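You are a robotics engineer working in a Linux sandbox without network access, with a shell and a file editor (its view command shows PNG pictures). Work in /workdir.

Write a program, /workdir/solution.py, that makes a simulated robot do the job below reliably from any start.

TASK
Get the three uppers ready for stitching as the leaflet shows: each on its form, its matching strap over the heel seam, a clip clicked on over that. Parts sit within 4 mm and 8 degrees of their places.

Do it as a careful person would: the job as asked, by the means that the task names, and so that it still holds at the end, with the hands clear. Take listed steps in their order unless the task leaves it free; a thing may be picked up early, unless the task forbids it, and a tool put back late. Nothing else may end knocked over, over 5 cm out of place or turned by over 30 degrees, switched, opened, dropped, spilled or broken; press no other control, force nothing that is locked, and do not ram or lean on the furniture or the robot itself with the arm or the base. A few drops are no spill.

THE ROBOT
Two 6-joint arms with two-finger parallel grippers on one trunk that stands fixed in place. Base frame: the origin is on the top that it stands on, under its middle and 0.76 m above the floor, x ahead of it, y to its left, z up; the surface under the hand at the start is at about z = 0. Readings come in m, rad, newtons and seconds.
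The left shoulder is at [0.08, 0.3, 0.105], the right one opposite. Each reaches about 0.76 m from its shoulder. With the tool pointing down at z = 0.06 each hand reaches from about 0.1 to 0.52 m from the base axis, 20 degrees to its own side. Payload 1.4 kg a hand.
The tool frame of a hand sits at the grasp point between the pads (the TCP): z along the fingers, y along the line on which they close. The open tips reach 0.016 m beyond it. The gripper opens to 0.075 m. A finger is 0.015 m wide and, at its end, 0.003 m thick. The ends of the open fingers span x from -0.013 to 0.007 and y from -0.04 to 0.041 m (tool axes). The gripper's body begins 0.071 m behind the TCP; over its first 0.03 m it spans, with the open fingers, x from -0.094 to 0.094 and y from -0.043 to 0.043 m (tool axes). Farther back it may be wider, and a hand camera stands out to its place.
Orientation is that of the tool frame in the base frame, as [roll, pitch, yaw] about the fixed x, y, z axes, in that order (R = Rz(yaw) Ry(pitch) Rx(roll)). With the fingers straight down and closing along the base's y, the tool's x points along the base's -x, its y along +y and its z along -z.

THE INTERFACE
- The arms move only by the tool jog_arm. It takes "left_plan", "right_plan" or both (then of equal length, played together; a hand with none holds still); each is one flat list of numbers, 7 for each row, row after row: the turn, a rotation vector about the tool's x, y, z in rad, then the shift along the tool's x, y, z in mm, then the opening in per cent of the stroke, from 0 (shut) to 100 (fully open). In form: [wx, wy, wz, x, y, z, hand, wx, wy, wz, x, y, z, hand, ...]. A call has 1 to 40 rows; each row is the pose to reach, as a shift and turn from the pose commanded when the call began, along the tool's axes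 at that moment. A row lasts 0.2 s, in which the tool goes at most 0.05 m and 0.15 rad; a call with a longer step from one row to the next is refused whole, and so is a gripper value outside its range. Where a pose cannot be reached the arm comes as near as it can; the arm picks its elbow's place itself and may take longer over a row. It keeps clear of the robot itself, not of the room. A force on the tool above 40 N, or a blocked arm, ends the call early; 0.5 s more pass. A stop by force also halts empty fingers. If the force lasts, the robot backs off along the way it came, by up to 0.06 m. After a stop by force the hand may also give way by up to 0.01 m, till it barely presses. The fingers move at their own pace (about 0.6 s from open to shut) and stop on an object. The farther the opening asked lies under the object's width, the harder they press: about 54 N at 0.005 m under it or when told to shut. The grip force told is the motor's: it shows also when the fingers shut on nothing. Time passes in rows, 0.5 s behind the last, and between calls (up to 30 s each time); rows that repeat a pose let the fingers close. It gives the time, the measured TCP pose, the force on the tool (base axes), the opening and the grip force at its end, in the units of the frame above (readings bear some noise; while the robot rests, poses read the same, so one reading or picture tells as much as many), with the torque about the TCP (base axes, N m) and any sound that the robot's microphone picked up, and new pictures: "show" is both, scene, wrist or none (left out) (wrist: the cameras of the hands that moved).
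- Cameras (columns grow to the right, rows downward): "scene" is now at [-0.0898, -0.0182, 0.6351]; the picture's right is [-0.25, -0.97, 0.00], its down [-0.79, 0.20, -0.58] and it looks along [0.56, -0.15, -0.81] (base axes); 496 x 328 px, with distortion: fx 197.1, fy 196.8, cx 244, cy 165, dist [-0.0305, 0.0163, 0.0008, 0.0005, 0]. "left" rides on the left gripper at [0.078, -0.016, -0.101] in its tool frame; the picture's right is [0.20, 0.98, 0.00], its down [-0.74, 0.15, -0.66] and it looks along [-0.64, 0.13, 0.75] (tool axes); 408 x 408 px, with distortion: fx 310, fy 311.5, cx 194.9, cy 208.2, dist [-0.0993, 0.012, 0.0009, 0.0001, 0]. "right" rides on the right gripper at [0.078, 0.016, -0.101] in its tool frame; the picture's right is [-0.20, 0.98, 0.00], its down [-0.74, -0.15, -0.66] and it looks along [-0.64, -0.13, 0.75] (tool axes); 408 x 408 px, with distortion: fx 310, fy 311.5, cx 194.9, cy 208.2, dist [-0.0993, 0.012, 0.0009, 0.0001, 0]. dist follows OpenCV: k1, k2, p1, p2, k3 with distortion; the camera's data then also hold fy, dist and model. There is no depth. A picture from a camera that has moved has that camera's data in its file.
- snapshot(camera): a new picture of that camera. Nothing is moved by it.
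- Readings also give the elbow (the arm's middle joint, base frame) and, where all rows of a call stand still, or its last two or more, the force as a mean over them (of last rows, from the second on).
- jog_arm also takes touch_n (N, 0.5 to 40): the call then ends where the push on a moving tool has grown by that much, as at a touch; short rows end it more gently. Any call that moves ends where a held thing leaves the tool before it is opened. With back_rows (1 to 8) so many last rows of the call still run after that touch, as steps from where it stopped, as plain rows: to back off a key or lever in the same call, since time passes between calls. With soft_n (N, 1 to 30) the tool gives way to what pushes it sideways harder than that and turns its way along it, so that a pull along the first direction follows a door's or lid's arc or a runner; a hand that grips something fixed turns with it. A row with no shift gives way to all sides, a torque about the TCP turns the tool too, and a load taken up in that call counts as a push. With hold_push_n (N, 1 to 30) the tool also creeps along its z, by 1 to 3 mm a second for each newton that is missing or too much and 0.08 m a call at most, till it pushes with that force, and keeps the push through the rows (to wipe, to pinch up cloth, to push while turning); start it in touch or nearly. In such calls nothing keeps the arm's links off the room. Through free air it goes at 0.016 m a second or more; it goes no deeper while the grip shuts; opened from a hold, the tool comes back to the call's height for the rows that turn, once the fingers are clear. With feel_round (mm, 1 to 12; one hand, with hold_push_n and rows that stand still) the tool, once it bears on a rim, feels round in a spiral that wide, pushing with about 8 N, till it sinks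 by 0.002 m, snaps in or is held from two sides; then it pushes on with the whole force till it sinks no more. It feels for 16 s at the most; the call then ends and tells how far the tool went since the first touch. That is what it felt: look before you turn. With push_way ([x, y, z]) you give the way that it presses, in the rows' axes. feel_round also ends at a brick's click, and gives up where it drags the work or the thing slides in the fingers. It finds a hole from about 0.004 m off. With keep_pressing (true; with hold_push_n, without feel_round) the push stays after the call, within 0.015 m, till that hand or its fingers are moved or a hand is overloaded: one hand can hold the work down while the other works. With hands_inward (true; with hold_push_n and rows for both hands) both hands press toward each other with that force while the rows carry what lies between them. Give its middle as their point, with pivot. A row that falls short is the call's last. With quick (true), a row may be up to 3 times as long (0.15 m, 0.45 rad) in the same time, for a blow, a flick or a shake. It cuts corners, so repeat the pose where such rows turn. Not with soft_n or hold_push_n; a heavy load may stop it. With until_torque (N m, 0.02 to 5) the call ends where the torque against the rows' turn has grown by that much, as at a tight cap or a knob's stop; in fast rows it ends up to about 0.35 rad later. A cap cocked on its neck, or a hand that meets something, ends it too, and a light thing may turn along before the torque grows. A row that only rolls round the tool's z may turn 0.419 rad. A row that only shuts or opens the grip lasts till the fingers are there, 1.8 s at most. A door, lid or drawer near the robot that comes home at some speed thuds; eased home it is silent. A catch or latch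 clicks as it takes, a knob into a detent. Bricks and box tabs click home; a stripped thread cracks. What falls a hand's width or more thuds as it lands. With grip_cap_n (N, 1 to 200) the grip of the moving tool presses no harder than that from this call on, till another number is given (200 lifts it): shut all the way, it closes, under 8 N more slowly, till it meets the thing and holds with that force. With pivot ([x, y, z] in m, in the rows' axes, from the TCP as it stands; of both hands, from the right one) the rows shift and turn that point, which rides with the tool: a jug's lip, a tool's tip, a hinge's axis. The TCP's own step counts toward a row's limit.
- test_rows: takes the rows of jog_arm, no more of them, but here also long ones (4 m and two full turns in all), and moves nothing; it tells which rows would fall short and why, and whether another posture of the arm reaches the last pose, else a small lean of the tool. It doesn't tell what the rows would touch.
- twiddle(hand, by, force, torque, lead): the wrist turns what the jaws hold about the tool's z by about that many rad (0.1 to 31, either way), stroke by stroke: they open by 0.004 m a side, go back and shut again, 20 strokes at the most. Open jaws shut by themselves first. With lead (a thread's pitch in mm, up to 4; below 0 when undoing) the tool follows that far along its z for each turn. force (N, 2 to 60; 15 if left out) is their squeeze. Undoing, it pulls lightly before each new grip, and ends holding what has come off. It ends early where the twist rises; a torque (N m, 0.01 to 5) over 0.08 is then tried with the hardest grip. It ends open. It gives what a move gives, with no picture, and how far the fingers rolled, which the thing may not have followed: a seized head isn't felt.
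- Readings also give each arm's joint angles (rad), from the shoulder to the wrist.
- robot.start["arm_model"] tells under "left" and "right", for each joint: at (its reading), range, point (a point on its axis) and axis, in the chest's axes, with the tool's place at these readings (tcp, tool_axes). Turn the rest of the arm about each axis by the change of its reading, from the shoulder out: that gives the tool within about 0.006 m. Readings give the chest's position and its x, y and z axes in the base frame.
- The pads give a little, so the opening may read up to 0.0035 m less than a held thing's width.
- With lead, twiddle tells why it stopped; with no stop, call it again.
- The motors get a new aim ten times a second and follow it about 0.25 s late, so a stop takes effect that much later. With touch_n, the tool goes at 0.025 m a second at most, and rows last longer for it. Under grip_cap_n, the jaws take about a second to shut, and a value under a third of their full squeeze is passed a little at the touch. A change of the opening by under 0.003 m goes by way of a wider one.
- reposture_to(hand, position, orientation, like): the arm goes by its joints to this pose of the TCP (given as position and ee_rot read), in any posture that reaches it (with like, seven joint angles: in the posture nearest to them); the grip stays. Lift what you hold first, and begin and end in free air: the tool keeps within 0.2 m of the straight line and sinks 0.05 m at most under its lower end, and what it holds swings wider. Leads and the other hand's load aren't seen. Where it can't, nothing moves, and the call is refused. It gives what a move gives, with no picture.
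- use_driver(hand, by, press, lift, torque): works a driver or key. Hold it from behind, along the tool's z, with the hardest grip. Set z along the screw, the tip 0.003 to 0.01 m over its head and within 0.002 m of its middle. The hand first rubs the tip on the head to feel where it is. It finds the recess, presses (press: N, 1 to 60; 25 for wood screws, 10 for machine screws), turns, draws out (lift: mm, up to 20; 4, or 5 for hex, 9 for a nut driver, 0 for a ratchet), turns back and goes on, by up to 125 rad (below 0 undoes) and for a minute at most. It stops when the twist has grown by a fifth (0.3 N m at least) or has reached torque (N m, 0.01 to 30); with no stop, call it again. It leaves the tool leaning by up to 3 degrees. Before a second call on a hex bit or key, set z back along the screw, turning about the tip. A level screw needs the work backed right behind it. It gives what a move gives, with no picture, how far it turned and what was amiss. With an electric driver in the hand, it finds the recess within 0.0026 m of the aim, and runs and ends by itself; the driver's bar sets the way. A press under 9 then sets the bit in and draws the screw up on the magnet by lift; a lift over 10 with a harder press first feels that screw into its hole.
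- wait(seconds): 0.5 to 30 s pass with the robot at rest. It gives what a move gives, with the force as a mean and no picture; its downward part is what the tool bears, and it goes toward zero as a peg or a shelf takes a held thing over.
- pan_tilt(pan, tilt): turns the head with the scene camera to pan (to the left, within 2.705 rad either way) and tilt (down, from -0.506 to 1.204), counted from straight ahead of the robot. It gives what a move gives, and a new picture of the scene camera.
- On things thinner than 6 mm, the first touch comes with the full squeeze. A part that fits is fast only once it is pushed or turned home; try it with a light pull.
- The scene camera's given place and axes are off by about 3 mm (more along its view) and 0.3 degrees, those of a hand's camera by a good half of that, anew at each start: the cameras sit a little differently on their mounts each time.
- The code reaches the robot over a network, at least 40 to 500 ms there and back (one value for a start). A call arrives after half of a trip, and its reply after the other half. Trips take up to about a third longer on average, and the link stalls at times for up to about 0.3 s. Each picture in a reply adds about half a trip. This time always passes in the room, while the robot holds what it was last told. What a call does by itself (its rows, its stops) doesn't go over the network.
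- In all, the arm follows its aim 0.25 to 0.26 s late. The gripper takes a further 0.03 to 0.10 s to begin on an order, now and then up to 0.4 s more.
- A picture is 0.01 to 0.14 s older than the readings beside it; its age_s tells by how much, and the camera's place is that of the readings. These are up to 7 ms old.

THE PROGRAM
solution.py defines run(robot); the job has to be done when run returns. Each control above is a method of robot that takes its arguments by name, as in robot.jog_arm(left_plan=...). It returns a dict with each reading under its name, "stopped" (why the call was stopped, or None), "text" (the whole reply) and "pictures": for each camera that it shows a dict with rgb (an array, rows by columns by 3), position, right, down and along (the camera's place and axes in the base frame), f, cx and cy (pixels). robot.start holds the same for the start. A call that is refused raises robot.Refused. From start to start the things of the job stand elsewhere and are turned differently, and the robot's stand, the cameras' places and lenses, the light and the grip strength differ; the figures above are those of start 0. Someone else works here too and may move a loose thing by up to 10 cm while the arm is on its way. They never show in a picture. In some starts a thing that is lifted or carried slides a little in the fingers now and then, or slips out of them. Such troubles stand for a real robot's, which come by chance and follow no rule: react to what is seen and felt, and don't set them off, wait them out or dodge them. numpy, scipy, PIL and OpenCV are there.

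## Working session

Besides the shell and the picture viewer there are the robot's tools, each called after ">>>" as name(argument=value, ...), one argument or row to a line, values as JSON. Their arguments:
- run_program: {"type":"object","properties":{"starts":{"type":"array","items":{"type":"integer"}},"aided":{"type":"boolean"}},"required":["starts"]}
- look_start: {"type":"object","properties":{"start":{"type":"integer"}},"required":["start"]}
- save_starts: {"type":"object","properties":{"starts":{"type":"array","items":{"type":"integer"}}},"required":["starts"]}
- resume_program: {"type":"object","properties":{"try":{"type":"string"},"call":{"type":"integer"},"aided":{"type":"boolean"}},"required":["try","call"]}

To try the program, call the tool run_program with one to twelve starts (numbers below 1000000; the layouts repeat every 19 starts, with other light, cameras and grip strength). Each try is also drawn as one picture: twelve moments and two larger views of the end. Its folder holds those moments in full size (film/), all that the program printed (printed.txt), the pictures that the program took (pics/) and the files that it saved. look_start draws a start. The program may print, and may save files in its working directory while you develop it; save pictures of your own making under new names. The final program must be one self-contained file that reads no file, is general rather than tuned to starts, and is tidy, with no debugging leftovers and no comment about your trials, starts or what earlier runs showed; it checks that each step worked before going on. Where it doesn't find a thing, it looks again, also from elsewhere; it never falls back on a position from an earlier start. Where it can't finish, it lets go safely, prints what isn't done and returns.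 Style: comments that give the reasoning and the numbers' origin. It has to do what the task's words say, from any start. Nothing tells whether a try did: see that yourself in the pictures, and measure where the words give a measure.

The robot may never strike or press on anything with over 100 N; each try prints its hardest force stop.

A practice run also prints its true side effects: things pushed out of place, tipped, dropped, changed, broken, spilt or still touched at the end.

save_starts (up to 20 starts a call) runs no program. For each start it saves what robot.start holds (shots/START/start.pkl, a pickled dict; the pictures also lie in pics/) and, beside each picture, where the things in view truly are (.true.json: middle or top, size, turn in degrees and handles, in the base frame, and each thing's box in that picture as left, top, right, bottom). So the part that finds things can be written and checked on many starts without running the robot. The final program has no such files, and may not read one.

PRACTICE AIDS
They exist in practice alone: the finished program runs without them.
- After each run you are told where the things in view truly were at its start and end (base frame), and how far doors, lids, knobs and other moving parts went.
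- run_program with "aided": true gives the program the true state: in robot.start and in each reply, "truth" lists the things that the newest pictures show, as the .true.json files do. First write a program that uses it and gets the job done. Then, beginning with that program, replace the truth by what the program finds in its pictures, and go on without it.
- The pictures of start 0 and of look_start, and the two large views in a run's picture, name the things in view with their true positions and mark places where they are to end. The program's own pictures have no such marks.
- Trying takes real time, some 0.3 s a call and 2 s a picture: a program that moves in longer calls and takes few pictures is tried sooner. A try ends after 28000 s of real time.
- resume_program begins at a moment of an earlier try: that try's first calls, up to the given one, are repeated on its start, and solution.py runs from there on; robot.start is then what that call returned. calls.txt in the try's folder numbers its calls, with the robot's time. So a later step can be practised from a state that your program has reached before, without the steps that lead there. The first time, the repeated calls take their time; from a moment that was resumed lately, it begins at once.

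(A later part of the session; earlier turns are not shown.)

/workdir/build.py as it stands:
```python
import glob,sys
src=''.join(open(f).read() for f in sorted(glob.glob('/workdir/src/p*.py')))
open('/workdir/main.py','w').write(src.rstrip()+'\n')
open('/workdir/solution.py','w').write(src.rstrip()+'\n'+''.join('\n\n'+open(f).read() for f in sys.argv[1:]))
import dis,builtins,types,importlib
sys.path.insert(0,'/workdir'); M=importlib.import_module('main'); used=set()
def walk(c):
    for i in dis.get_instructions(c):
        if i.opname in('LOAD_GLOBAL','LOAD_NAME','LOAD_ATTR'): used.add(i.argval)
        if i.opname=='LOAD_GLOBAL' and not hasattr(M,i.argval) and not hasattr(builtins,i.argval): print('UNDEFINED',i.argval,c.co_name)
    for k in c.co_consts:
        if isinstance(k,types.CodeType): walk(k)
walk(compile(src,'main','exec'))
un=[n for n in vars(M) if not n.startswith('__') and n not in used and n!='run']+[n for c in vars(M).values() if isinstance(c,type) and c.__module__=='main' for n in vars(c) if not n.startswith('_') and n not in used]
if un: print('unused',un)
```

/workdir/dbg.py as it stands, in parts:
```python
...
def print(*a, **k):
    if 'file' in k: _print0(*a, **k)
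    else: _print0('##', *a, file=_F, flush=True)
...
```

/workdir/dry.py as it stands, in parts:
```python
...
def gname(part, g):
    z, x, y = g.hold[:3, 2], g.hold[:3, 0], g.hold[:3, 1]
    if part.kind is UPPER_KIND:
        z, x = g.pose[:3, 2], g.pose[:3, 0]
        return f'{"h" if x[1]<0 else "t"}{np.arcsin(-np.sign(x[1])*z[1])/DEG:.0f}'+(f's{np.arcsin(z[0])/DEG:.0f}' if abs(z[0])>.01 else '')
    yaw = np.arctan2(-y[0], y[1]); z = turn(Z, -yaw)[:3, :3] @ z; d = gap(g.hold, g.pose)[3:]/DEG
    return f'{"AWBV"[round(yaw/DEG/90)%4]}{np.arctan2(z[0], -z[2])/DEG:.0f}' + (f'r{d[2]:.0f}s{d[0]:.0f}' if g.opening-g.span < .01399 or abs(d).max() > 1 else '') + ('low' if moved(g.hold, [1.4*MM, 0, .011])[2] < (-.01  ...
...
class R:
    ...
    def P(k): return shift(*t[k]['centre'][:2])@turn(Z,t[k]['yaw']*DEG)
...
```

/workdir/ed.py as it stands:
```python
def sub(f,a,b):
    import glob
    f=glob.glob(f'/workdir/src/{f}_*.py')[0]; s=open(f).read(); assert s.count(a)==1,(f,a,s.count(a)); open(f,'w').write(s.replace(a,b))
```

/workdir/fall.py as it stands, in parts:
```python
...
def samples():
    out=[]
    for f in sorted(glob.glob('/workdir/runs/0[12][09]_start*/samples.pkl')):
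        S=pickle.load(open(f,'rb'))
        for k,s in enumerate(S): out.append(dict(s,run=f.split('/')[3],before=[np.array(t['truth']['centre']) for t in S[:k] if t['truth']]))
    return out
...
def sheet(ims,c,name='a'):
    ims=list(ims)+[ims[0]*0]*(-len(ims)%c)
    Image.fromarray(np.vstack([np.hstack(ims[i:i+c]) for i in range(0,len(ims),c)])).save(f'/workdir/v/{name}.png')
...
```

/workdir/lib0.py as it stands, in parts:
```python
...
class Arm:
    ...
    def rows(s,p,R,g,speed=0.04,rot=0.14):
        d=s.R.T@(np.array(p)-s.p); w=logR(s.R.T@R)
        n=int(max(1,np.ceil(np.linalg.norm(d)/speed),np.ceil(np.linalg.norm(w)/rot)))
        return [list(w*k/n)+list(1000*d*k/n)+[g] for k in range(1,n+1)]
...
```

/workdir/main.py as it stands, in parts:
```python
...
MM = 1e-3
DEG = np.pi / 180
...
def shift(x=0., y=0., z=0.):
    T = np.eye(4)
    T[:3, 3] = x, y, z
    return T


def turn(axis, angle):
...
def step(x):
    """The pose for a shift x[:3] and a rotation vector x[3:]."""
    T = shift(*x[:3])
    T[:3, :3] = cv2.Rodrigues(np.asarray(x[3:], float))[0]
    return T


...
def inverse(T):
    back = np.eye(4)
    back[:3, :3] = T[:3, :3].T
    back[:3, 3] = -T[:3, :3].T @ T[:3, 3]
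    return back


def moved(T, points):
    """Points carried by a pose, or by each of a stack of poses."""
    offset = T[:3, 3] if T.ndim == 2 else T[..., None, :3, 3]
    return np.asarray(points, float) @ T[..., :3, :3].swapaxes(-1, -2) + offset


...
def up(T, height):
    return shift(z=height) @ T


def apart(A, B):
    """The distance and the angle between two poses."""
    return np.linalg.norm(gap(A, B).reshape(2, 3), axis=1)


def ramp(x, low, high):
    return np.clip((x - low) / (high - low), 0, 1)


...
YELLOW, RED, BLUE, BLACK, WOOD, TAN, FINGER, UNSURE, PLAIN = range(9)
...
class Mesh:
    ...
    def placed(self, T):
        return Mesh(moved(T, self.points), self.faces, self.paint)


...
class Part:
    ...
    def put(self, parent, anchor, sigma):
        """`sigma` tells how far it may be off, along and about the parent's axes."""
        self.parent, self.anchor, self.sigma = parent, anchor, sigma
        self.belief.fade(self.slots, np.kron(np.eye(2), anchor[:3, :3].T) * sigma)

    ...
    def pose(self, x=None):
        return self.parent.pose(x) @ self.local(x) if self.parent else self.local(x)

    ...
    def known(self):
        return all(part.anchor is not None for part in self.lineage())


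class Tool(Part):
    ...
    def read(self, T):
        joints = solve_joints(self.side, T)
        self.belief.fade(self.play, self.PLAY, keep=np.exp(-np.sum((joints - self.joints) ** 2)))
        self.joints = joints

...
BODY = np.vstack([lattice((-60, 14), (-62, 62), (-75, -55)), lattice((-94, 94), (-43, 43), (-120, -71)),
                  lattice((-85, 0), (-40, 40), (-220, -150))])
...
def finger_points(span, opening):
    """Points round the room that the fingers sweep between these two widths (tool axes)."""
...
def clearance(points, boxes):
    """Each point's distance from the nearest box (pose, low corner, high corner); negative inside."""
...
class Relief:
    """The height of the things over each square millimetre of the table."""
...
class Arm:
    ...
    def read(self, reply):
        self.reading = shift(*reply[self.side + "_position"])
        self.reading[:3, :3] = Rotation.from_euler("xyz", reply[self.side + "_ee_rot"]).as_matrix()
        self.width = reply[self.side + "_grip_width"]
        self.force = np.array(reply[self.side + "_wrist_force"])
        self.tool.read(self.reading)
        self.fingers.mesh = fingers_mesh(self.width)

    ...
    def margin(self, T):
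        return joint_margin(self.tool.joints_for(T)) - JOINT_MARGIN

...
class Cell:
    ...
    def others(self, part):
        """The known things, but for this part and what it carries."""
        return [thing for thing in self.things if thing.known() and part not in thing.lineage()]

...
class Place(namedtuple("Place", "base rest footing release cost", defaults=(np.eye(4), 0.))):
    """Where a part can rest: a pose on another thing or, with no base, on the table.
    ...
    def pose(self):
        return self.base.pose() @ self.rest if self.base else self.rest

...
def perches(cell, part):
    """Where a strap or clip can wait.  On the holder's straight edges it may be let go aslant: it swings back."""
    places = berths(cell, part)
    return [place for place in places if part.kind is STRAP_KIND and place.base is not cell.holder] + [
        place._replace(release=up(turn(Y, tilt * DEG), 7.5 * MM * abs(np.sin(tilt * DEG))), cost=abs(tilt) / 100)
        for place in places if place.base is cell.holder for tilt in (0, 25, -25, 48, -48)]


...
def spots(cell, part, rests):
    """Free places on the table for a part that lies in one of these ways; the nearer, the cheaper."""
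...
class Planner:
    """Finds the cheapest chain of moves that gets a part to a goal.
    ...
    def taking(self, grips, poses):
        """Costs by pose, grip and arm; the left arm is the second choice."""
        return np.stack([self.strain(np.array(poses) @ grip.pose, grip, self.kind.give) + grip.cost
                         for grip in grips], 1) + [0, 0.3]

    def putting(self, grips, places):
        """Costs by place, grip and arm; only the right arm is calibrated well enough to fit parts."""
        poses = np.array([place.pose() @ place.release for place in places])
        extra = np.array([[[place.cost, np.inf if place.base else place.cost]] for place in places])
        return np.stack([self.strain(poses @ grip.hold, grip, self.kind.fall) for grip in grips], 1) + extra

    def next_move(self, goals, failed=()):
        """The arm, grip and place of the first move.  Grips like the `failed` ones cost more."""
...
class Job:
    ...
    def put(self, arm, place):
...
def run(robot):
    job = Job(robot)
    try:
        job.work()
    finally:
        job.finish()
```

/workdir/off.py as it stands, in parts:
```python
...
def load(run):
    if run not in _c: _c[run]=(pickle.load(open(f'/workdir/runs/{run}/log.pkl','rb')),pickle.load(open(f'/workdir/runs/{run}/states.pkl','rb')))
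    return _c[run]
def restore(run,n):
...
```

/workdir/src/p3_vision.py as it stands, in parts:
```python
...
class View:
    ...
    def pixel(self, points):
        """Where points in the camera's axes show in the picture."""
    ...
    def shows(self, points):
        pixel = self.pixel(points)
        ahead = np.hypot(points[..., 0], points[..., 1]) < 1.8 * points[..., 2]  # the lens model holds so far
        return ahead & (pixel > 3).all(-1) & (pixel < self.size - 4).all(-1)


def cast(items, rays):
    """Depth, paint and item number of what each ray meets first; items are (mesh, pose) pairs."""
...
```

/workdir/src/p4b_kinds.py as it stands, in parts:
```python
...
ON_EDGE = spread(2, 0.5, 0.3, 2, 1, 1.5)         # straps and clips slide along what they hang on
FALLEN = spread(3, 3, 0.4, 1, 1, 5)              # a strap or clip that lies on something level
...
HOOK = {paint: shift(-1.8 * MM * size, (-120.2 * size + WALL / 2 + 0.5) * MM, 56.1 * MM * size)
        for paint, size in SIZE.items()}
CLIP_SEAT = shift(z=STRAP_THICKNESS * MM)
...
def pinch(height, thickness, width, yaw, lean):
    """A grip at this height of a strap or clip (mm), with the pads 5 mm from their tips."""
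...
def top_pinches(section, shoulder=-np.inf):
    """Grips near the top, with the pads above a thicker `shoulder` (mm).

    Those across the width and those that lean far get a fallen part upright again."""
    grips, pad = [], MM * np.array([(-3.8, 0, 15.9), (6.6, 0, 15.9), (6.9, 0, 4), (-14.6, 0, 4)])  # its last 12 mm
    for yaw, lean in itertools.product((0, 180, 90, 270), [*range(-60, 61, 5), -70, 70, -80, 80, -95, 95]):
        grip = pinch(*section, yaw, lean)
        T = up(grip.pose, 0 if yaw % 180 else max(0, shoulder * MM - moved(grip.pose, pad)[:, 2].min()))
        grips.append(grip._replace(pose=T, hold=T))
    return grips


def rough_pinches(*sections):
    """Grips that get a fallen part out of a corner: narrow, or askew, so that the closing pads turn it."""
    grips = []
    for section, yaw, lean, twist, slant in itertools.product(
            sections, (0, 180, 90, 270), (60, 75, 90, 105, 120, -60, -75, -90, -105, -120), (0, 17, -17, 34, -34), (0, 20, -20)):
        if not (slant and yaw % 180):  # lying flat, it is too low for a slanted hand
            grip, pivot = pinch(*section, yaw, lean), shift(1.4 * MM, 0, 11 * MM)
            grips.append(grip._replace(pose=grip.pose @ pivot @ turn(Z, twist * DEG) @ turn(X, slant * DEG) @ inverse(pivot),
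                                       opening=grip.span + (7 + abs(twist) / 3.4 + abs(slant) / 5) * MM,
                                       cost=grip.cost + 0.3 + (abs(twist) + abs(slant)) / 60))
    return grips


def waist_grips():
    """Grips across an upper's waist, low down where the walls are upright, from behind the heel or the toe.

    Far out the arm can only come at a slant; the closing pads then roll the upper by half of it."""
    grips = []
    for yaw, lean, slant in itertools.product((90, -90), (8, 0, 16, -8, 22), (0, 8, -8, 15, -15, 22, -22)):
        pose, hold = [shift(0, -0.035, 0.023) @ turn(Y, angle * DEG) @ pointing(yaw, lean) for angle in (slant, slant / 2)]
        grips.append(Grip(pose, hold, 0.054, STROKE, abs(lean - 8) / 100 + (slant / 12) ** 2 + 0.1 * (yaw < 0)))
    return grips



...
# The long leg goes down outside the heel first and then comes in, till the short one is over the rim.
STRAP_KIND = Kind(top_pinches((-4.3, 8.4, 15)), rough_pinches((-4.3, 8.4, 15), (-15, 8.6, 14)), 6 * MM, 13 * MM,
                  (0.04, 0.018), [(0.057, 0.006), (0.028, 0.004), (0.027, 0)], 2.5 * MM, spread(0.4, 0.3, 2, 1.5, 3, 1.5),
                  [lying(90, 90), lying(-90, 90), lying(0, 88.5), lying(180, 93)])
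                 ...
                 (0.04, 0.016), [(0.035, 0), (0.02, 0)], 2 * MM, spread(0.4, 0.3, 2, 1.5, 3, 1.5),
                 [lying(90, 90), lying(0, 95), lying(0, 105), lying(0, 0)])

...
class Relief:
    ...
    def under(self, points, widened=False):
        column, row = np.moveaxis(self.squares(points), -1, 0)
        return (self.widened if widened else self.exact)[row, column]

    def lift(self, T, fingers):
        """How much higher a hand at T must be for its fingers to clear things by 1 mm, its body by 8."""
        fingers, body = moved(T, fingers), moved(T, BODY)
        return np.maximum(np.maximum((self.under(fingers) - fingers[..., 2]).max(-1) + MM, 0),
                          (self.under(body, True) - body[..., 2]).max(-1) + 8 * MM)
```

View /workdir/start0/pics/000_scene.png

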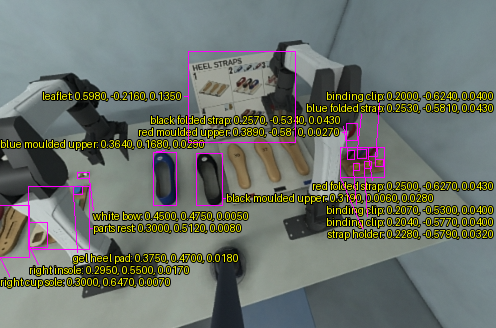

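```bash
cd /workdir; cp -r src bak/src020; cat >> src/p3_vision.py <<'EOF'
class Sight:
    """What one picture says about a fallen part, given the depth and paint that the known things should show.

    A pixel votes 1 if it has the part's paint and no known thing explains that, and -1 if it has another."""

    def __init__(self, view, eye, part, depth, paint):
        self.view, self.back, self.mesh = view, inverse(eye), part.mesh.placed(shift(*-part.mesh.middle))
        alike = np.isin(paint, [BLACK, FINGER, UNSURE] if part.paint == BLACK else [part.paint])
        alike, self.depth = cv2.dilate(alike.astype(np.uint8), np.ones((5, 5))), cv2.erode(depth, np.ones((5, 5)))
        self.maps = {key: np.minimum(2 * view.areas(key) - 1, 1 - alike * (key == part.paint)) for key in set(part.mesh.paint)}

    def votes(self, points, paint):
        """The votes for this paint at points in the camera's axes; none against where something hides them."""
        u, v = self.view.indices(points)
        votes = self.maps[paint][v, u] * self.view.shows(points)
        return np.where(self.depth[v, u] < points[..., 2] - 0.012, np.maximum(votes, 0), votes).astype(np.float32)

    def support(self, centre, attitudes, shifts, pitch):
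        """The sum of the votes (mm²) over the part's area, for each attitude and each shift from the centre."""
        here, radius = moved(self.back, centre), np.linalg.norm(self.mesh.points, axis=1).max() + pitch
        disc = cube(radius, pitch, 2)
        disc = here + disc[np.hypot(*disc.T) < radius] @ np.linalg.svd(here[None])[2][1:]
        paints = np.array([cast([(self.mesh, self.back @ shift(*centre) @ T)], disc / disc[:, 2:])[1] for T in attitudes])
        points = disc + (shifts @ self.back[:3, :3].T)[:, None]
        return sum((paints == key).astype(np.float32) @ self.votes(points, key).T for key in self.maps) * (pitch / MM) ** 2


# How a fallen part may lie: heading anywhere, tipped over or leaning, and rolled about its length.
ATTITUDES = np.array([turn(Z, yaw * DEG) @ turn(Y, tipped * DEG) @ turn(Z, roll * DEG) for yaw in range(0, 360, 15)
                      for tipped in (0, 25, 50, 70, 90, 110, 135, 160) for roll in range(0, 360 if tipped else 1, 45)])


def likeliest(sights, part, spot, floor):
    """The pose near a spot that the sights support best, and its support; `floor` gives the height under points."""
    ends = sights[0].mesh.points[::5]

    def support(centre, attitudes, shifts, pitch):
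        corners = (centre + moved(attitudes, ends)).astype(np.float32)
        sunk = np.array([(floor(corners + offset) - corners[..., 2] - offset[2]).max(1) for offset in shifts]).T
        # Heights are true to 2.5 mm; each millimetre deeper in the floor costs a tenth of a part's area.
        return (np.mean([sight.support(centre, attitudes, shifts, pitch) for sight in sights], 0)
                - 30 * np.maximum(sunk / MM - 2.5, 0))

    points = spot + cube(0.03, 0.003)  # the centre is about where most sights agree on the paint
    agreed = sum(sight.votes(moved(sight.back, points), part.paint) for sight in sights) * (points[:, 2] > floor(points))
    centre = points[gaussian_filter(np.maximum(agreed, 0).reshape(21, 21, 21), 1.5).argmax()]
    shifts, picks, found = cube(0.015, 0.003), [], []
    coarse = support(centre, ATTITUDES, shifts, 1.5 * MM)
    for k in np.argsort(-coarse.max(1)):
        if len(picks) < 6 and all(apart(ATTITUDES[k], ATTITUDES[other])[1] > 35 * DEG for other in picks):
            picks.append(k)
    for k in picks:
        attitude, point = ATTITUDES[k], centre + shifts[coarse[k].argmax()]
        for angle, pitch in [(7, 1.2 * MM), (5, 0.9 * MM), (3, 0.6 * MM)]:
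            turned = np.array([attitude @ step(np.r_[0, 0, 0, way * [1, 1, 2] * angle * DEG]) for way in cube(1, 1)])
            fine = support(point, turned, cube(2 * pitch, pitch), MM)
            best = np.unravel_index(fine.argmax(), fine.shape)
            attitude, point = turned[best[0]], point + cube(2 * pitch, pitch)[best[1]]
        found.append((shift(*point) @ attitude @ shift(*-part.mesh.middle), fine.max()))
    return max(found, key=lambda hit: hit[1])


EOF
cat > e1.py <<'EOF'
from ed import sub
sub('p1','from scipy.spatial','from scipy.ndimage import gaussian_filter\nfrom scipy.spatial')
sub('p1','''def ramp(x, low, high):
    return np.clip((x - low) / (high - low), 0, 1)
''','''def ramp(x, low, high):
    return np.clip((x - low) / (high - low), 0, 1)


def cube(reach, pitch, axes=3):
    """The points of a lattice that reaches so far to all sides."""
    return np.array(list(itertools.product(np.arange(-reach, reach + pitch / 2, pitch), repeat=axes)))
''')
sub('p2','''        self.points, self.faces, self.paint = points, faces, paint
''','''        self.points, self.faces, self.paint = points, faces, paint
        self.middle = (points.min(0) + points.max(0)) / 2
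''')
sub('p3','''    def rays(self, pixels):''','''    def indices(self, points):
        """The columns and the rows of the pixels nearest to these points."""
        return np.moveaxis(np.clip(self.pixel(points) + 0.5, 0, self.size - 1).astype(int), -1, 0)

    def areas(self, paint):
        """A paint's map without the doubtful: shadows reach 0.45 in that of black, and nothing looks like a clip."""
        return ramp(self.maps[paint], *((0.1, 0.4) if paint == YELLOW else (0.4, 0.7)))

    def rays(self, pixels):''')
sub('p3','''        u, v = np.moveaxis(np.clip(view.pixel(tried) + 0.5, 0, view.size - 1).astype(int), 2, 0)
        likeness = ramp(view.maps[key], 0.4, 0.7)[v, u]  # shadows reach 0.45 in the map of black
''','''        u, v = view.indices(tried)
        likeness = view.areas(key)[v, u]
''')
EOF
python3 e1.py; python3 build.py
cat > mv3.py <<'EOF'
from mv import *
import sys
from multiprocessing import Pool
def load_s(n):
    s=samples()[n]; z=np.load(f'cache/s{n}.npz'); sights=[]
    for i,k in enumerate(s['views']):
        cell,view,cam,(part,)=restore(s['run'],k); sights.append(Sight(view,z[f'eye{i}'],part,z[f'depth{i}'].astype(np.float32),z[f'paint{i}'])); sights[-1].cam=cam
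    return s,cell,part,sights
def floor_of(cell,part):
    r=Relief(cell.others(part)); r.exact=cv2.erode(r.exact,np.ones((9,9))); return r.under
def one(n):
    s,cell,part,sights=load_s(n); t=s['truth']; t0=time.time()
    T,sc=likeliest(sights[1:],part,np.array(s['aim']),floor_of(cell,part))
    e=(moved(T,part.mesh.middle)-t['centre'])*1e3; tilt=np.arccos(T[2,2])/DEG
    bad=np.linalg.norm(e)>5 or abs(tilt-t['tilt'])>12
    return n,T,sc,f"{n} {part.name[:4]} {sc:.0f}"+(f" v{len(sights)-1} e {e} tilt {tilt:.0f}/{t['tilt']} {time.time()-t0:.0f}s BAD" if bad else '')
if __name__=='__main__':
    ns=[int(a) for a in sys.argv[1:]] or range(len(samples()))
    with Pool(2) as p: R=p.map(one,ns,1)
    pickle.dump(R,open('cache/res3.pkl' if not sys.argv[1:] else 'cache/res3b.pkl','wb'))
    print(*[r[3] for r in R],sep=' | ')
EOF
time OMP_NUM_THREADS=1 timeout 570 python3 mv3.py
```

```text
unused ['Sight', 'likeliest', 'poses', 'shifts']
real	9m30.022s
user	0m1.070s
sys	0m0.132s
```

```bash
cd /workdir; pkill -f mv3.py; cat > t.py <<'EOF'
from mv3 import *
import cProfile,pstats
cProfile.run('print(one(11)[3])','/tmp/p'); pstats.Stats('/tmp/p').sort_stats('cumtime').print_stats(16)
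EOF
OMP_NUM_THREADS=1 python3 t.py | cut -c1-150 | grep -v '^$' | head -30
```

```text
11 red  491
Mon Dec 21 20:22:06 2026    /tmp/p
         2897424 function calls (2897193 primitive calls) in 29.916 seconds
   Ordered by: cumulative time
   List reduced from 611 to 16 due to restriction <16>
   ncalls  tottime  percall  cumtime  percall filename:lineno(function)
      2/1    0.000    0.000   29.916   29.916 {built-in method builtins.exec}
        1    0.000    0.000   29.915   29.915 <string>:1(<module>)
        1    0.001    0.001   29.915   29.915 /workdir/mv3.py:11(one)
        1    0.014    0.014   28.740   28.740 /workdir/main.py:532(likeliest)
       19    0.401    0.021   28.633    1.507 /workdir/main.py:536(support)
       76    0.997    0.013   26.588    0.350 /workdir/main.py:517(support)
       77    0.019    0.000   17.353    0.225 {built-in method builtins.sum}
      228    0.416    0.002   17.325    0.076 /workdir/main.py:524(<genexpr>)
      156    1.588    0.010   16.866    0.108 /workdir/main.py:511(votes)
      312    9.911    0.032   10.458    0.034 /workdir/main.py:336(pixel)
      156    1.674    0.011    8.806    0.056 /workdir/main.py:359(shows)
     7416    2.743    0.000    7.868    0.001 /workdir/main.py:365(cast)
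      156    0.126    0.001    6.442    0.041 /workdir/main.py:346(indices)
    65748    3.040    0.000    3.040    0.000 {method 'reduce' of 'numpy.ufunc' objects}
     8098    0.024    0.000    2.358    0.000 {method 'all' of 'numpy.ndarray' objects}
```

```bash
cd /workdir; cat > e1.py <<'EOF'
from ed import sub
sub('p3','''        self.maps = {key: np.minimum(2 * view.areas(key) - 1, 1 - alike * (key == part.paint)) for key in set(part.mesh.paint)}

    def votes(self, points, paint):
        """The votes for this paint at points in the camera's axes; none against where something hides them."""
        u, v = self.view.indices(points)
        votes = self.maps[paint][v, u] * self.view.shows(points)
        return np.where(self.depth[v, u] < points[..., 2] - 0.012, np.maximum(votes, 0), votes).astype(np.float32)
''','''        self.maps = {key: np.minimum(2 * view.areas(key) - 1, 1 - alike * np.float32(key == part.paint))
                     for key in set(part.mesh.paint)}

    def votes(self, paint, pixels, depth):
        """The votes for a paint at these rows of pixels and this depth; none against where something hides it."""
        votes, front = [cv2.remap(image, pixels.astype(np.float32), None, cv2.INTER_LINEAR)
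                        for image in (self.maps[paint], self.depth)]
        return np.where(front < depth - 0.012, np.maximum(votes, 0), votes)
''')
sub('p3','''        points = disc + (shifts @ self.back[:3, :3].T)[:, None]
        return sum((paints == key).astype(np.float32) @ self.votes(points, key).T for key in self.maps) * (pitch / MM) ** 2
''','''        centres = moved(self.back, centre + shifts)[:, None]
        pixels = self.view.pixel(disc) - self.view.pixel(here) + self.view.pixel(centres)
        return (pitch / MM) ** 2 * sum((paints == key).astype(np.float32) @ self.votes(key, pixels, centres[..., 2]).T
                                       for key in self.maps)
''')
sub('p3','''    points = spot + cube(0.03, 0.003)  # the centre is about where most sights agree on the paint
    agreed = sum(sight.votes(moved(sight.back, points), part.paint) for sight in sights) * (points[:, 2] > floor(points))
    centre = points[gaussian_filter(np.maximum(agreed, 0).reshape(21, 21, 21), 1.5).argmax()]
''','''    points = spot + cube(0.03, 0.003)  # the centre is about where most sights agree on the paint
    seen = [(sight, moved(sight.back, points)[None]) for sight in sights]
    agreed = sum(sight.votes(part.paint, sight.view.pixel(there), there[..., 2]) for sight, there in seen)
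    agreed = np.maximum(agreed, 0) * (points[:, 2] > floor(points))
    centre = points[gaussian_filter(agreed.reshape(21, 21, 21), 1.5).argmax()]
''')
sub('p3','''    def indices(self, points):
        """The columns and the rows of the pixels nearest to these points."""
        return np.moveaxis(np.clip(self.pixel(points) + 0.5, 0, self.size - 1).astype(int), -1, 0)

''','')
sub('p3','''        u, v = view.indices(tried)
''','''        u, v = np.moveaxis(np.clip(view.pixel(tried) + 0.5, 0, view.size - 1).astype(int), 2, 0)
''')
EOF
python3 e1.py; python3 build.py; time OMP_NUM_THREADS=1 timeout 570 python3 mv3.py
```

```text
unused ['Sight', 'likeliest', 'poses', 'shifts']
0 red  405 | 1 blac 520 v4 e [ 5.   2.5 -0.5] tilt 93/93 12s BAD | 2 blue 370 | 3 clip 224 v4 e [ 5.2  4.6 -2.6] tilt 92/90 9s BAD | 4 clip 330 v4 e [ 4.6  4.  -0.7] tilt 89/90 10s BAD | 5 red  454 v4 e [-2.7 -6.6 -0.9] tilt 113/112 11s BAD | 6 blac 487 v3 e [-0.5 -5.4 -0.4] tilt 93/93 10s BAD | 7 blue 461 | 8 clip 200 | 9 clip 192 v4 e [-1.  -5.6  0.6] tilt 15/15 9s BAD | 10 clip 374 | 11 red  486 | 12 blac 434 | 13 blue 454 | 14 clip 176 | 15 clip 202 | 16 clip 214 | 17 red  522 | 18 blac 135 | 19 blue 440 | 20 clip -115 v3 e [65.5 77.5 -4.7] tilt 156/104 7s BAD | 21 clip -10 v4 e [-5.7 -2.4 -1.2] tilt 4/0 9s BAD | 22 clip 258 | 23 blac 495 | 24 blue 113 | 25 clip 389 | 26 clip 396 | 27 clip 226 | 28 red  465 v3 e [ 6.1  3.9 -0.5] tilt 90/92 9s BAD | 29 blac 463 | 30 clip -123 v3 e [-31.2  10.7 -28.8] tilt 165/0 6s BAD | 31 clip 247 v4 e [ 5.7  1.3 -0.5] tilt 90/90 8s BAD | 32 clip 184 v4 e [ 5.4  3.  -1. ] tilt 0/0 9s BAD | 33 red  468 | 34 blac 440 | 35 blue 261 | 36 clip 279 | 37 clip 4 | 38 clip 195 | 39 red  367 v4 e [-5.9  1.3 -1.5] tilt 37/37 10s BAD | 40 blac 511 v4 e [-5.3  1.  -1.9] tilt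 93/92 11s BAD | 41 blue 118 v4 e [-5.5  0.2 -1.3] tilt 90/93 11s BAD | 42 clip 215 v4 e [-5.5  1.3 -1.1] tilt 0/0 9s BAD | 43 clip 222 v4 e [-5.6  1.  -1.1] tilt 0/0 10s BAD | 44 clip 196 | 45 red  383 | 46 blac 526 | 47 blue 99 v3 e [ 1.7  3.5 11.6] tilt 119/80 9s BAD | 48 clip -46 v3 e [  1.  -15.5  -2.7] tilt 121/90 8s BAD | 49 clip 247 | 50 clip 236 | 51 red  498 | 52 blac 461 v4 e [ 4.7  2.2 -1.2] tilt 68/70 11s BAD | 53 blue 222 | 54 clip 136 v4 e [ 4.3  2.3 -1.8] tilt 4/0 10s BAD | 55 clip -251 v4 e [64.4 79.  -9. ] tilt 166/104 10s BAD | 56 clip 168 | 57 red  436 | 58 blac 498 | 59 blue 470 | 60 clip 209 | 61 clip 215 | 62 clip 239 | 63 red  346 v4 e [-4.6  4.   0.3] tilt 95/93 13s BAD | 64 blac 487 | 65 blue 336 | 66 clip 221 | 67 clip 434 | 68 clip 342
real	6m3.789s
user	11m26.029s
sys	0m26.302s
```

```bash
cd /workdir; cat > mvshow.py <<'EOF'
from mv3 import *
R={r[0]:r[1] for r in pickle.load(open('cache/res3.pkl','rb'))}; ims=[]
for n in map(int,sys.argv[1:]):
    s,cell,part,sights=load_s(n); row=[]; print(n,np.array(s['truth']['centre'])*1e3, np.array(s['aim'])*1e3)
    for g in sights[1:]:
        im=cut(g.view,g.cam,np.array(s['truth']['centre']),50,2,R[n],part); cv2.putText(im,str(n),(2,12),0,.45,(255,255,0),1)
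        c=np.clip(g.view.pixel(moved(g.back,s['truth']['centre'])),50,358).astype(int); v=g.maps[part.paint][c[1]-50:c[1]+50,c[0]-50:c[0]+50][::-1,::-1]
        row+=[im,np.repeat(cv2.resize((v*127+128).astype(np.uint8),(200,200))[...,None],3,2)]
    ims+=row+[row[0]*0]*(8-len(row))
sheet(ims,8)
EOF
python3 mvshow.py 30 48 47 18 24
```

```text
30 [ 162. -429.   28.] [ 158.7 -370.    13.6]
48 [ 147. -229.    7.] [ 193.  -234.9   22.9]
47 [ 209. -355.   18.] [ 217.  -305.3   20. ]
18 [ 307. -225.   47.] [ 306.8 -221.4   42.7]
24 [ 260. -384.   32.] [ 262.8 -376.3   39.6]
```

View /workdir/v/a.png

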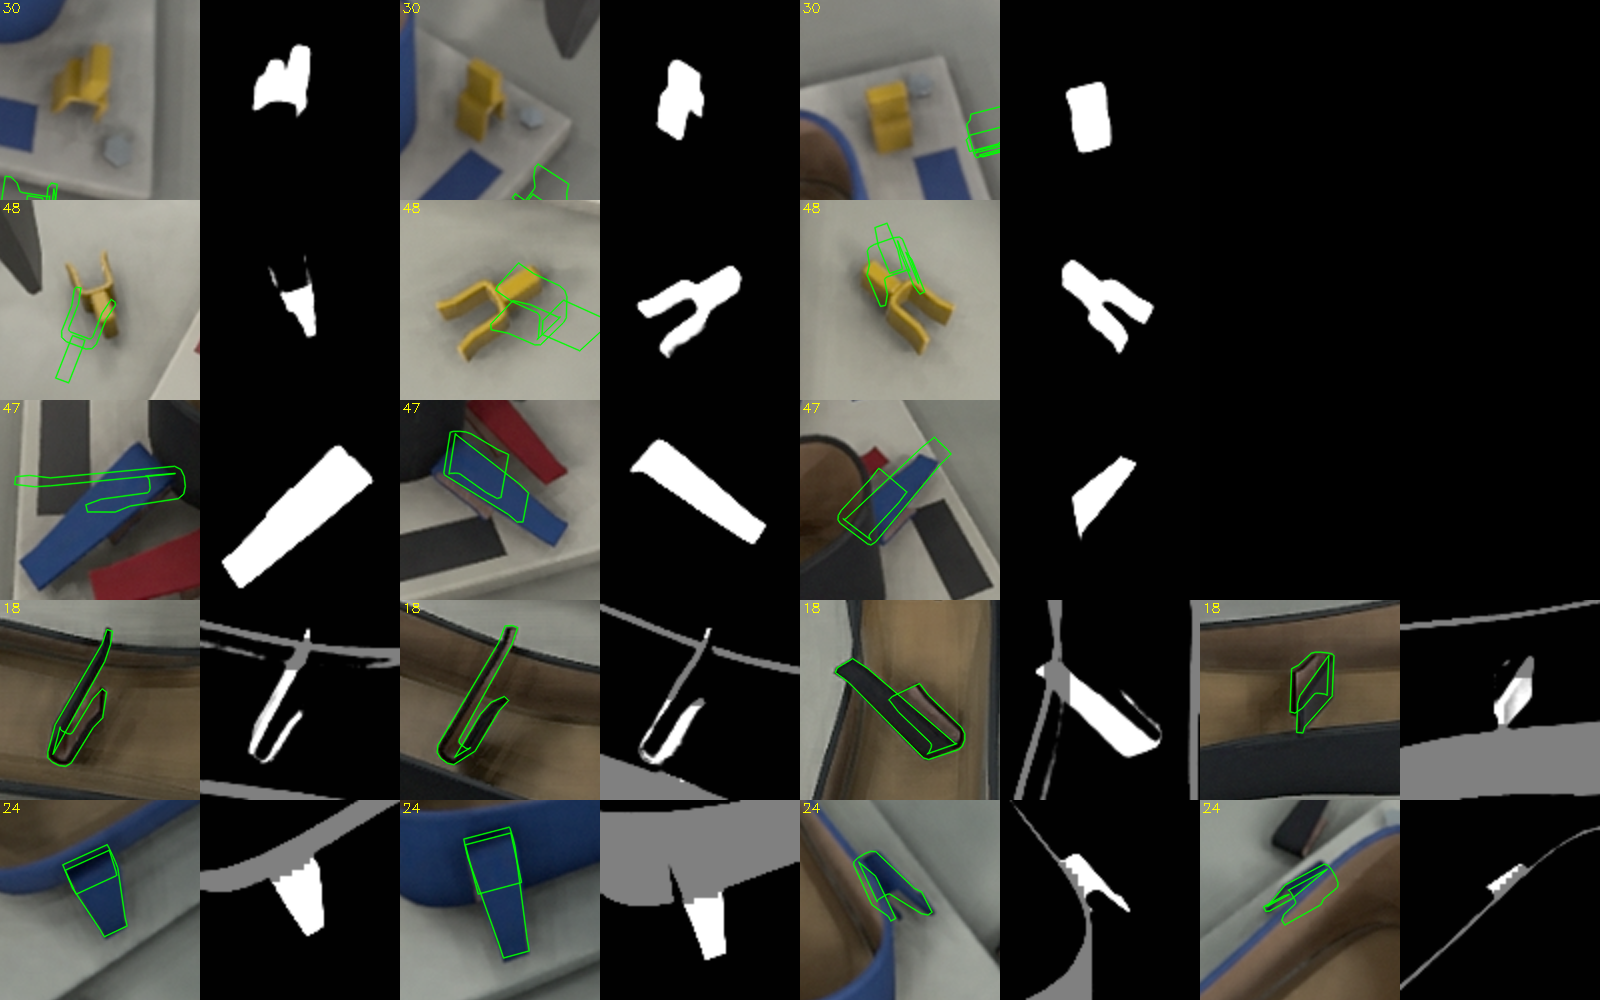

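```bash
cd /workdir; cat > e1.py <<'EOF'
from ed import sub
import re
s=open('src/p4b_kinds.py').read()
a=s.index('def rough_pinches'); b=s.index('def waist_grips')
s=s[:a]+'''def rough_pinches(*sections):
    """Grips that get a fallen part out of a corner: from any side, narrow, or askew so that the pads turn it."""
    grips, pivot = [], shift(1.4 * MM, 0, 11 * MM)
    for section, yaw, lean, twist, slant in itertools.product(
            sections, (0, 180, 90, 270), range(-180, 180, 15), (0, 17, -17, 34, -34), (0, 20, -20)):
        if not (slant and twist):
            grip = pinch(*section, yaw, lean)
            grips.append(grip._replace(pose=grip.pose @ pivot @ turn(Z, twist * DEG) @ turn(X, slant * DEG) @ inverse(pivot),
                                       opening=grip.span + (7 + abs(twist) / 3.4 + abs(slant) / 5) * MM,
                                       cost=1 + (abs(twist) + abs(slant)) / 60))
    return grips


'''+s[b:]
s=s.replace('''    return grips



def lying''','''    return grips


def lying''')
s=s.replace('rough_pinches((-4.3, 8.4, 15), (-15, 8.6, 14))','rough_pinches((-4.3, 8.4, 15), (-11, 8.5, 15), (-17, 8.7, 15))')
s=s.replace('lying(0, 95), lying(0, 105), lying(0, 0)','lying(0, 104), lying(0, 0)')
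open('src/p4b_kinds.py','w').write(s)
EOF
python3 e1.py; python3 build.py
cat > gr.py <<'EOF'
from mv3 import *
from dry import gname
R={r[0]:r[1] for r in pickle.load(open('cache/res3.pkl','rb'))}
def setup(n):
    s=samples()[n]; cell,view,cam,(part,)=restore(s['run'],s['views'][-1]); T=R[n]
    if n in (30,48,47,20,55):
        t=s['truth']; T=turn(Z,t['yaw']*DEG)@turn(X,t['tilt']*DEG) if n!=48 else turn(Z,t['yaw']*DEG)@lying(90,90); T=shift(*t['centre'])@T@shift(*-part.mesh.middle)
    r=Relief(cell.others(part)); r.exact=cv2.erode(r.exact,np.ones((9,9))); P=moved(T,part.mesh.points); T=up(T,max((r.under(P)-P[:,2]).max(),0))
    part.put(None,T,FALLEN); up_=cell.uppers.get(part.paint,cell.uppers[BLACK])
    goals=[Place(up_,HOOK[up_.paint],ON_EDGE)] if part.kind is STRAP_KIND else [Place(up_,HOOK[BLACK]@CLIP_SEAT@turn(Z,w),ON_EDGE) for w in (0,np.pi)]
    return cell,part,goals
def one(n):
    cell,part,goals=setup(n); t0=time.time(); P=Planner(cell,part)
    try: arm,g,pl=P.next_move(goals); o=f"{arm.side[0]}{gname(part,g)}^{P.lift(part.pose()@g.pose,g)*1e3:.0f}>{'goal' if any(pl is q for q in goals) else pl.base.name[:4] if pl.base else 'tab'} {P.cost:.1f}"
    except Trouble: o=f'NONE {moved(part.pose(),part.mesh.middle)*1e3}'
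    return f'{n}{part.name.split()[-1][0]} {o}'+(f' {time.time()-t0:.0f}s' if time.time()-t0>12 else '')
if __name__=='__main__':
    ns=[int(a) for a in sys.argv[1:]] or [n for n in range(len(samples())) if n not in (21,37)]
    with Pool(2) as p: print(*p.map(one,ns,1),sep=' | ')
EOF
time OMP_NUM_THREADS=1 timeout 570 python3 gr.py
```

```text
unused ['Sight', 'likeliest', 'poses', 'shifts']
0s NONE [ 232. -611.   18.] | 1s rV-90r0s0low^0>tab 6.0 | 2s NONE [ 238. -558.   17.] | 3c rA55^2>hold 2.0 | 4c rA-60r-17s0low^2>hold 3.0 | 5s rV90r0s0low^0>tab 5.6 | 6s NONE [ 214. -350.   18.] | 7s rW95^1>tab 6.0 | 8c rA5^0>goal 0.2 | 9c rW-15r0s0low^0>tab 2.7 16s | 10c NONE [ 269. -239.   35.] | 11s NONE [ 317. -333.   33.] | 12s rV105r0s0low^1>tab 5.9 | 13s rW-90r-17s0low^1>tab 6.0 | 14c rB10^0>goal 0.0 | 15c rA70^1>hold 2.0 | 16c rA50^1>hold 1.8 | 17s rV-90r0s0low^1>tab 5.5 | 18s rB-105r0s0low^0>tab 4.7 | 19s rW55^4>hold 3.2 | 20c NONE [ 107. -339.    7.] | 22c NONE [ 238. -199.   20.] | 23s NONE [ 217. -425.    6.] | 24s NONE [ 262. -383.   33.] | 25c NONE [ 222. -293.   19.] | 26c NONE [ 108. -678.    6.] | 27c rB-75r0s0^2>hold 2.8 | 28s NONE [ 129. -152.    6.] | 29s rW70^5>hold 3.4 | 30c rA15^0>goal 0.2 | 31c rA-80^2>hold 2.5 | 32c rA10^0>goal 0.1 | 33s NONE [ 280. -340.   34.] | 34s rW70^1>hold 3.3 | 35s NONE [ 228. -654.   17.] | 36c rB-80^2>hold 2.4 | 38c rA10^0>goal 0.0 | 39s rV-30r0s0^0>hold 2.8 | 40s rW-90r0s0low^1>tab 5.8 | 41s rV-90r17s-0low^0>tab 5.4 | 42c rA10^0>goal 0.0 | 43c rW5^0>goal 0.3 | 44c rA10^0>goal 0.0 | 45s rV-90r-17s0low^2>tab 7.1 | 46s rV-90r0s0low^2>tab 6.4 | 47s rV35^0>hold 3.4 | 48c rB50^1>hold 1.9 | 49c rA10^0>goal 0.0 | 50c rA10^0>goal 0.0 | 51s rV90r0s0low^1>tab 5.8 | 52s rV-60r0s0^3>red  3.8 | 53s NONE [ 221. -285.   34.] | 54c rA10^0>goal 0.0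 | 55c NONE [ 111. -286.    7.] | 56c rV5^0>goal 0.4 | 57s rV-60r0s0low^1>tab 5.3 | 58s rV90r0s0low^0>tab 6.3 | 59s rW-90r17s-0low^2>tab 7.8 | 60c rB-60r0s0low^0>hold 3.1 | 61c rA-10^0>goal 0.4 | 62c NONE [ 115. -470.    7.] | 63s rW95^2>tab 4.9 | 64s rW95^2>tab 6.2 | 65s NONE [ 241. -306.   18.] | 66c rA80^5>hold 2.8 | 67c NONE [ 132. -570.    7.] | 68c NONE [ 245. -553.   18.]
real	2m45.039s
user	5m13.725s
sys	0m11.114s
```

```bash
cd /workdir; cat > gr2.py <<'EOF'
from gr import *
ims=[]
for n in map(int,sys.argv[1:]):
    cell,part,goals=setup(n); P=Planner(cell,part); s=samples()[n]; G=part.kind.grips+part.kind.rough
    T=np.array([part.pose()@g.pose for g in G]); ok=(T[:,2,2]<-0.3)&(abs(T[:,2,1])<0.42); rows=[]
    for g,t in zip([g for g,o in zip(G,ok) if o],T[ok]):
        m=max(min(a.margin(t),a.margin(up(t,part.kind.approach[-1][0]))) for a in P.arms); f=moved(t,finger_points(g.span,g.opening)); b=moved(t,BODY)
        rows.append((m,(P.relief.under(f)-f[:,2]).max()+MM,(P.relief.under(b,True)-b[:,2]).max()+8*MM,clearance(b[::3],P.fixtures).min()))
    r=np.array(rows); c=np.c_[r[:,0]>-.01,r[:,1]<.006,r[:,2]<.006,r[:,3]>0]
    print(n,'of',len(r),'reach/fing/body/room',c.sum(0),'all but one',[int(np.delete(c,k,1).all(1).sum()) for k in range(4)],'least finger lift',(r[c[:,[0,2,3]].all(1),1].min(initial=1)*1e3).round(1))
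    _,view,cam,_=restore(s['run'],s['views'][min(1,len(s['views'])-1)])
    im=cut(view,cam,moved(part.pose(),part.mesh.middle),66,2,part.pose(),part); cv2.putText(im,str(n),(2,12),0,.45,(255,255,0),1); ims.append(im)
sheet(ims,6)
EOF
python3 gr2.py 0 2 6 10 11 22 23 24 25 26 28 33 35 53 62 65 67 68
```

```text
0 of 342 reach/fing/body/room [134   3 137 342] all but one [3, 62, 0, 0] least finger lift 8.4
2 of 394 reach/fing/body/room [161   0 163 392] all but one [0, 91, 0, 0] least finger lift 15.2
6 of 394 reach/fing/body/room [330   0  75 394] all but one [0, 72, 0, 0] least finger lift 55.2
10 of 256 reach/fing/body/room [221   4  70 256] all but one [4, 66, 4, 4] least finger lift 0.7
11 of 378 reach/fing/body/room [123  26 162 303] all but one [19, 66, 13, 9] least finger lift 0.4
22 of 246 reach/fing/body/room [113   0 104 150] all but one [0, 31, 0, 0] least finger lift 50.0
23 of 400 reach/fing/body/room [279   0  59 386] all but one [0, 50, 0, 0] least finger lift 6.5
24 of 744 reach/fing/body/room [435  15 402 654] all but one [8, 251, 9, 7] least finger lift -17.2
25 of 254 reach/fing/body/room [133  69  93 144] all but one [9, 22, 4, 23] least finger lift -1.3
26 of 254 reach/fing/body/room [120 154 120 254] all but one [99, 70, 78, 57] least finger lift -1.0
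28 of 360 reach/fing/body/room [281   0  65 222] all but one [0, 47, 0, 0] least finger lift 10.5
33 of 366 reach/fing/body/room [156   0 165 325] all but one [0, 102, 0, 0] least finger lift 14.2
35 of 192 reach/fing/body/room [ 60  39  48 192] all but one [25, 23, 11, 10] least finger lift 0.9
53 of 722 reach/fing/body/room [450   9 408 560] all but one [2, 199, 0, 2] least finger lift 22.4
62 of 260 reach/fing/body/room [111 219 114 139] all but one [53, 26, 51, 58] least finger lift -1.4
65 of 394 reach/fing/body/room [170   7 142 215] all but one [1, 31, 0, 0] least finger lift 48.3
67 of 254 reach/fing/body/room [180 142  91 254] all but one [72, 68, 101, 52] least finger lift -0.4
68 of 210 reach/fing/body/room [135   2 123 210] all but one [2, 92, 2, 2] least finger lift 0.9
```

View /workdir/v/a.png

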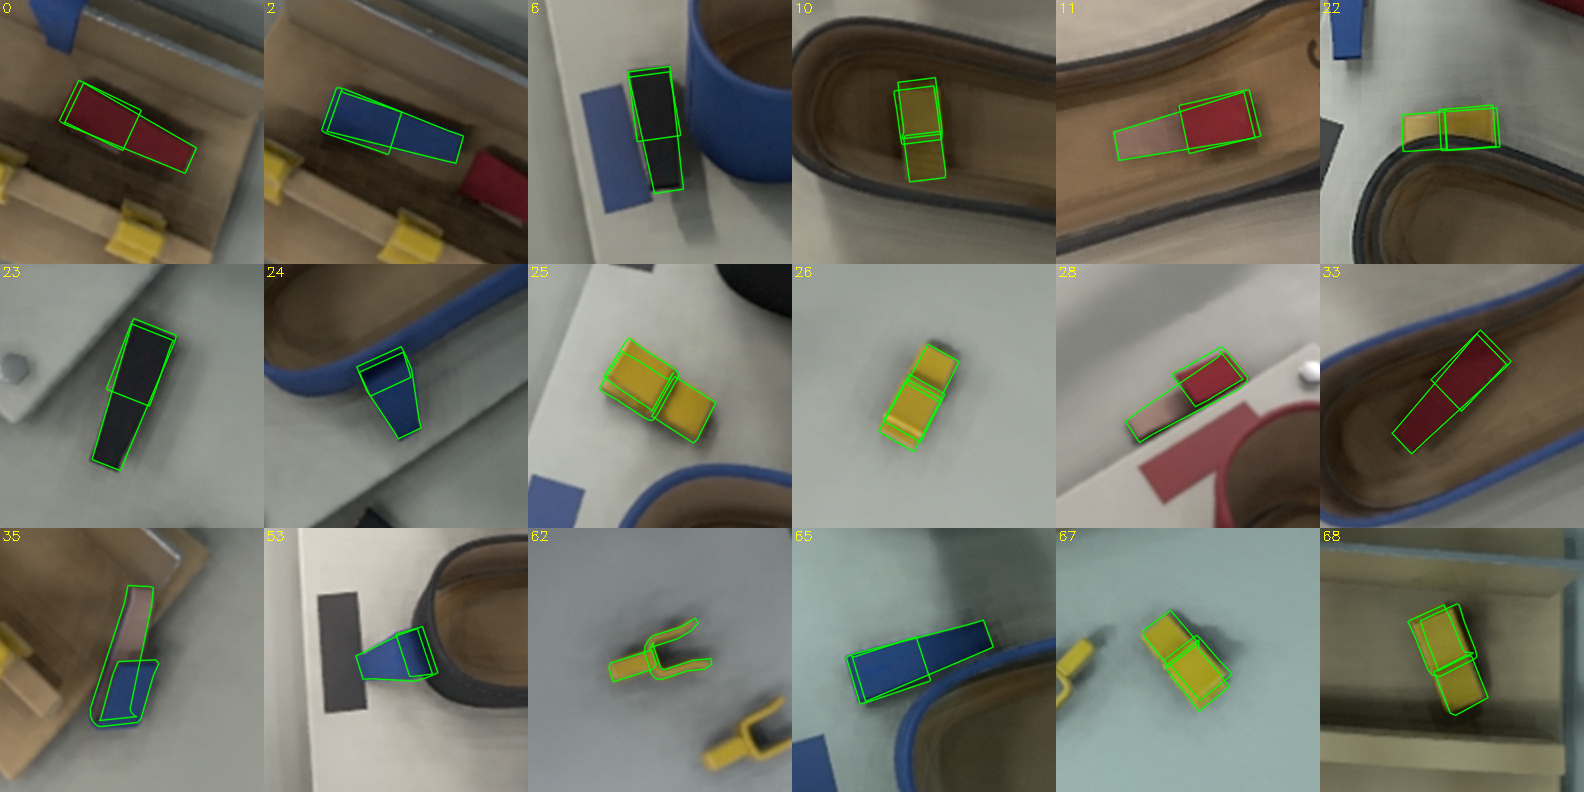

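```bash
cd /workdir; cat > t.py <<'EOF'
from gr import *
for n in (26,62,67):
    cell,part,goals=setup(n); P=Planner(cell,part); G=part.kind.grips
    print(n, part.pose()[2,:3]*10, cell.holder.known())
    tk=P.taking(G,[part.pose()])[0]; pe=perches(cell,part); pt=P.putting(G,pe).min(0)
    print(' take',[gname(part,g) for g,c in zip(G,tk) if c.min()<np.inf])
    print(' put',[gname(part,g) for g,c in zip(G,pt) if c.min()<np.inf and gname(part,g)[0] in 'VW'], len(pe))
    sp=spots(cell,part,[r for r in part.kind.rests if r[2,:3]@part.pose()[2,:3]>.5]); tk=P.taking(G,[s.pose() for s in sp]).min(0)
    print(' table',len(sp),[gname(part,g) for g,c in zip(G,tk) if c[0]<np.inf])
EOF
python3 t.py
```

```text
26 [-0. 10. -2.] True
 take ['V95']
 put ['W-60', 'W-55', 'W-50', 'W-45', 'W-40', 'W-35', 'W-30', 'W-25', 'W-20', 'W-15', 'W-10', 'W-5', 'W0', 'W5', 'W10', 'W15', 'W20', 'W25', 'W30', 'W35', 'W40', 'W45', 'W50', 'W55', 'W60', 'V-60', 'V-55', 'V-50', 'V-45', 'V-40', 'V-35', 'V-30', 'V-25', 'V-20', 'V-15', 'V-10', 'V-5', 'V0', 'V5', 'V10', 'V15', 'V20', 'V25', 'V30', 'V35', 'V40', 'V45', 'V50', 'V55', 'V60'] 20
 table 486 ['W-70', 'W-80', 'W-95', 'V70', 'V80', 'V95']
62 [-10.  -0.   0.] True
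 take ['B-95']
 put ['W-50', 'W-45', 'W-40', 'W-35', 'W-30', 'W-25', 'W-20', 'W-15', 'W-10', 'W-5', 'W0', 'W5', 'W10', 'W15', 'W20', 'W25', 'W30', 'W35', 'W40', 'W45', 'W50', 'W55', 'W60', 'V-50', 'V-45', 'V-40', 'V-35', 'V-30', 'V-25', 'V-20', 'V-15', 'V-10', 'V-5', 'V0', 'V5', 'V10', 'V15', 'V20', 'V25', 'V30', 'V35', 'V40', 'V45', 'V50', 'V55', 'V60'] 30Traceback (most recent call last):
  File "/workdir/t.py", line 8, in <module>
    sp=spots(cell,part,[r for r in part.kind.rests if r[2,:3]@part.pose()[2,:3]>.5]); tk=P.taking(G,[s.pose() for s in sp]).min(0)
                                                                                         ~~~~~~~~^^^^^^^^^^^^^^^^^^^^^^^^^^
  File "/workdir/main.py", line 1384, in taking
    return np.stack([self.strain(np.array(poses) @ grip.pose, grip, self.kind.give) + grip.cost
                                 ~~~~~~~~~~~~~~~~^~~~~~~~~~~
ValueError: matmul: Input operand 1 has a mismatch in its core dimension 0, with gufunc signature (n?,k),(k,m?)->(n?,m?) (size 4 is different from 0)
```

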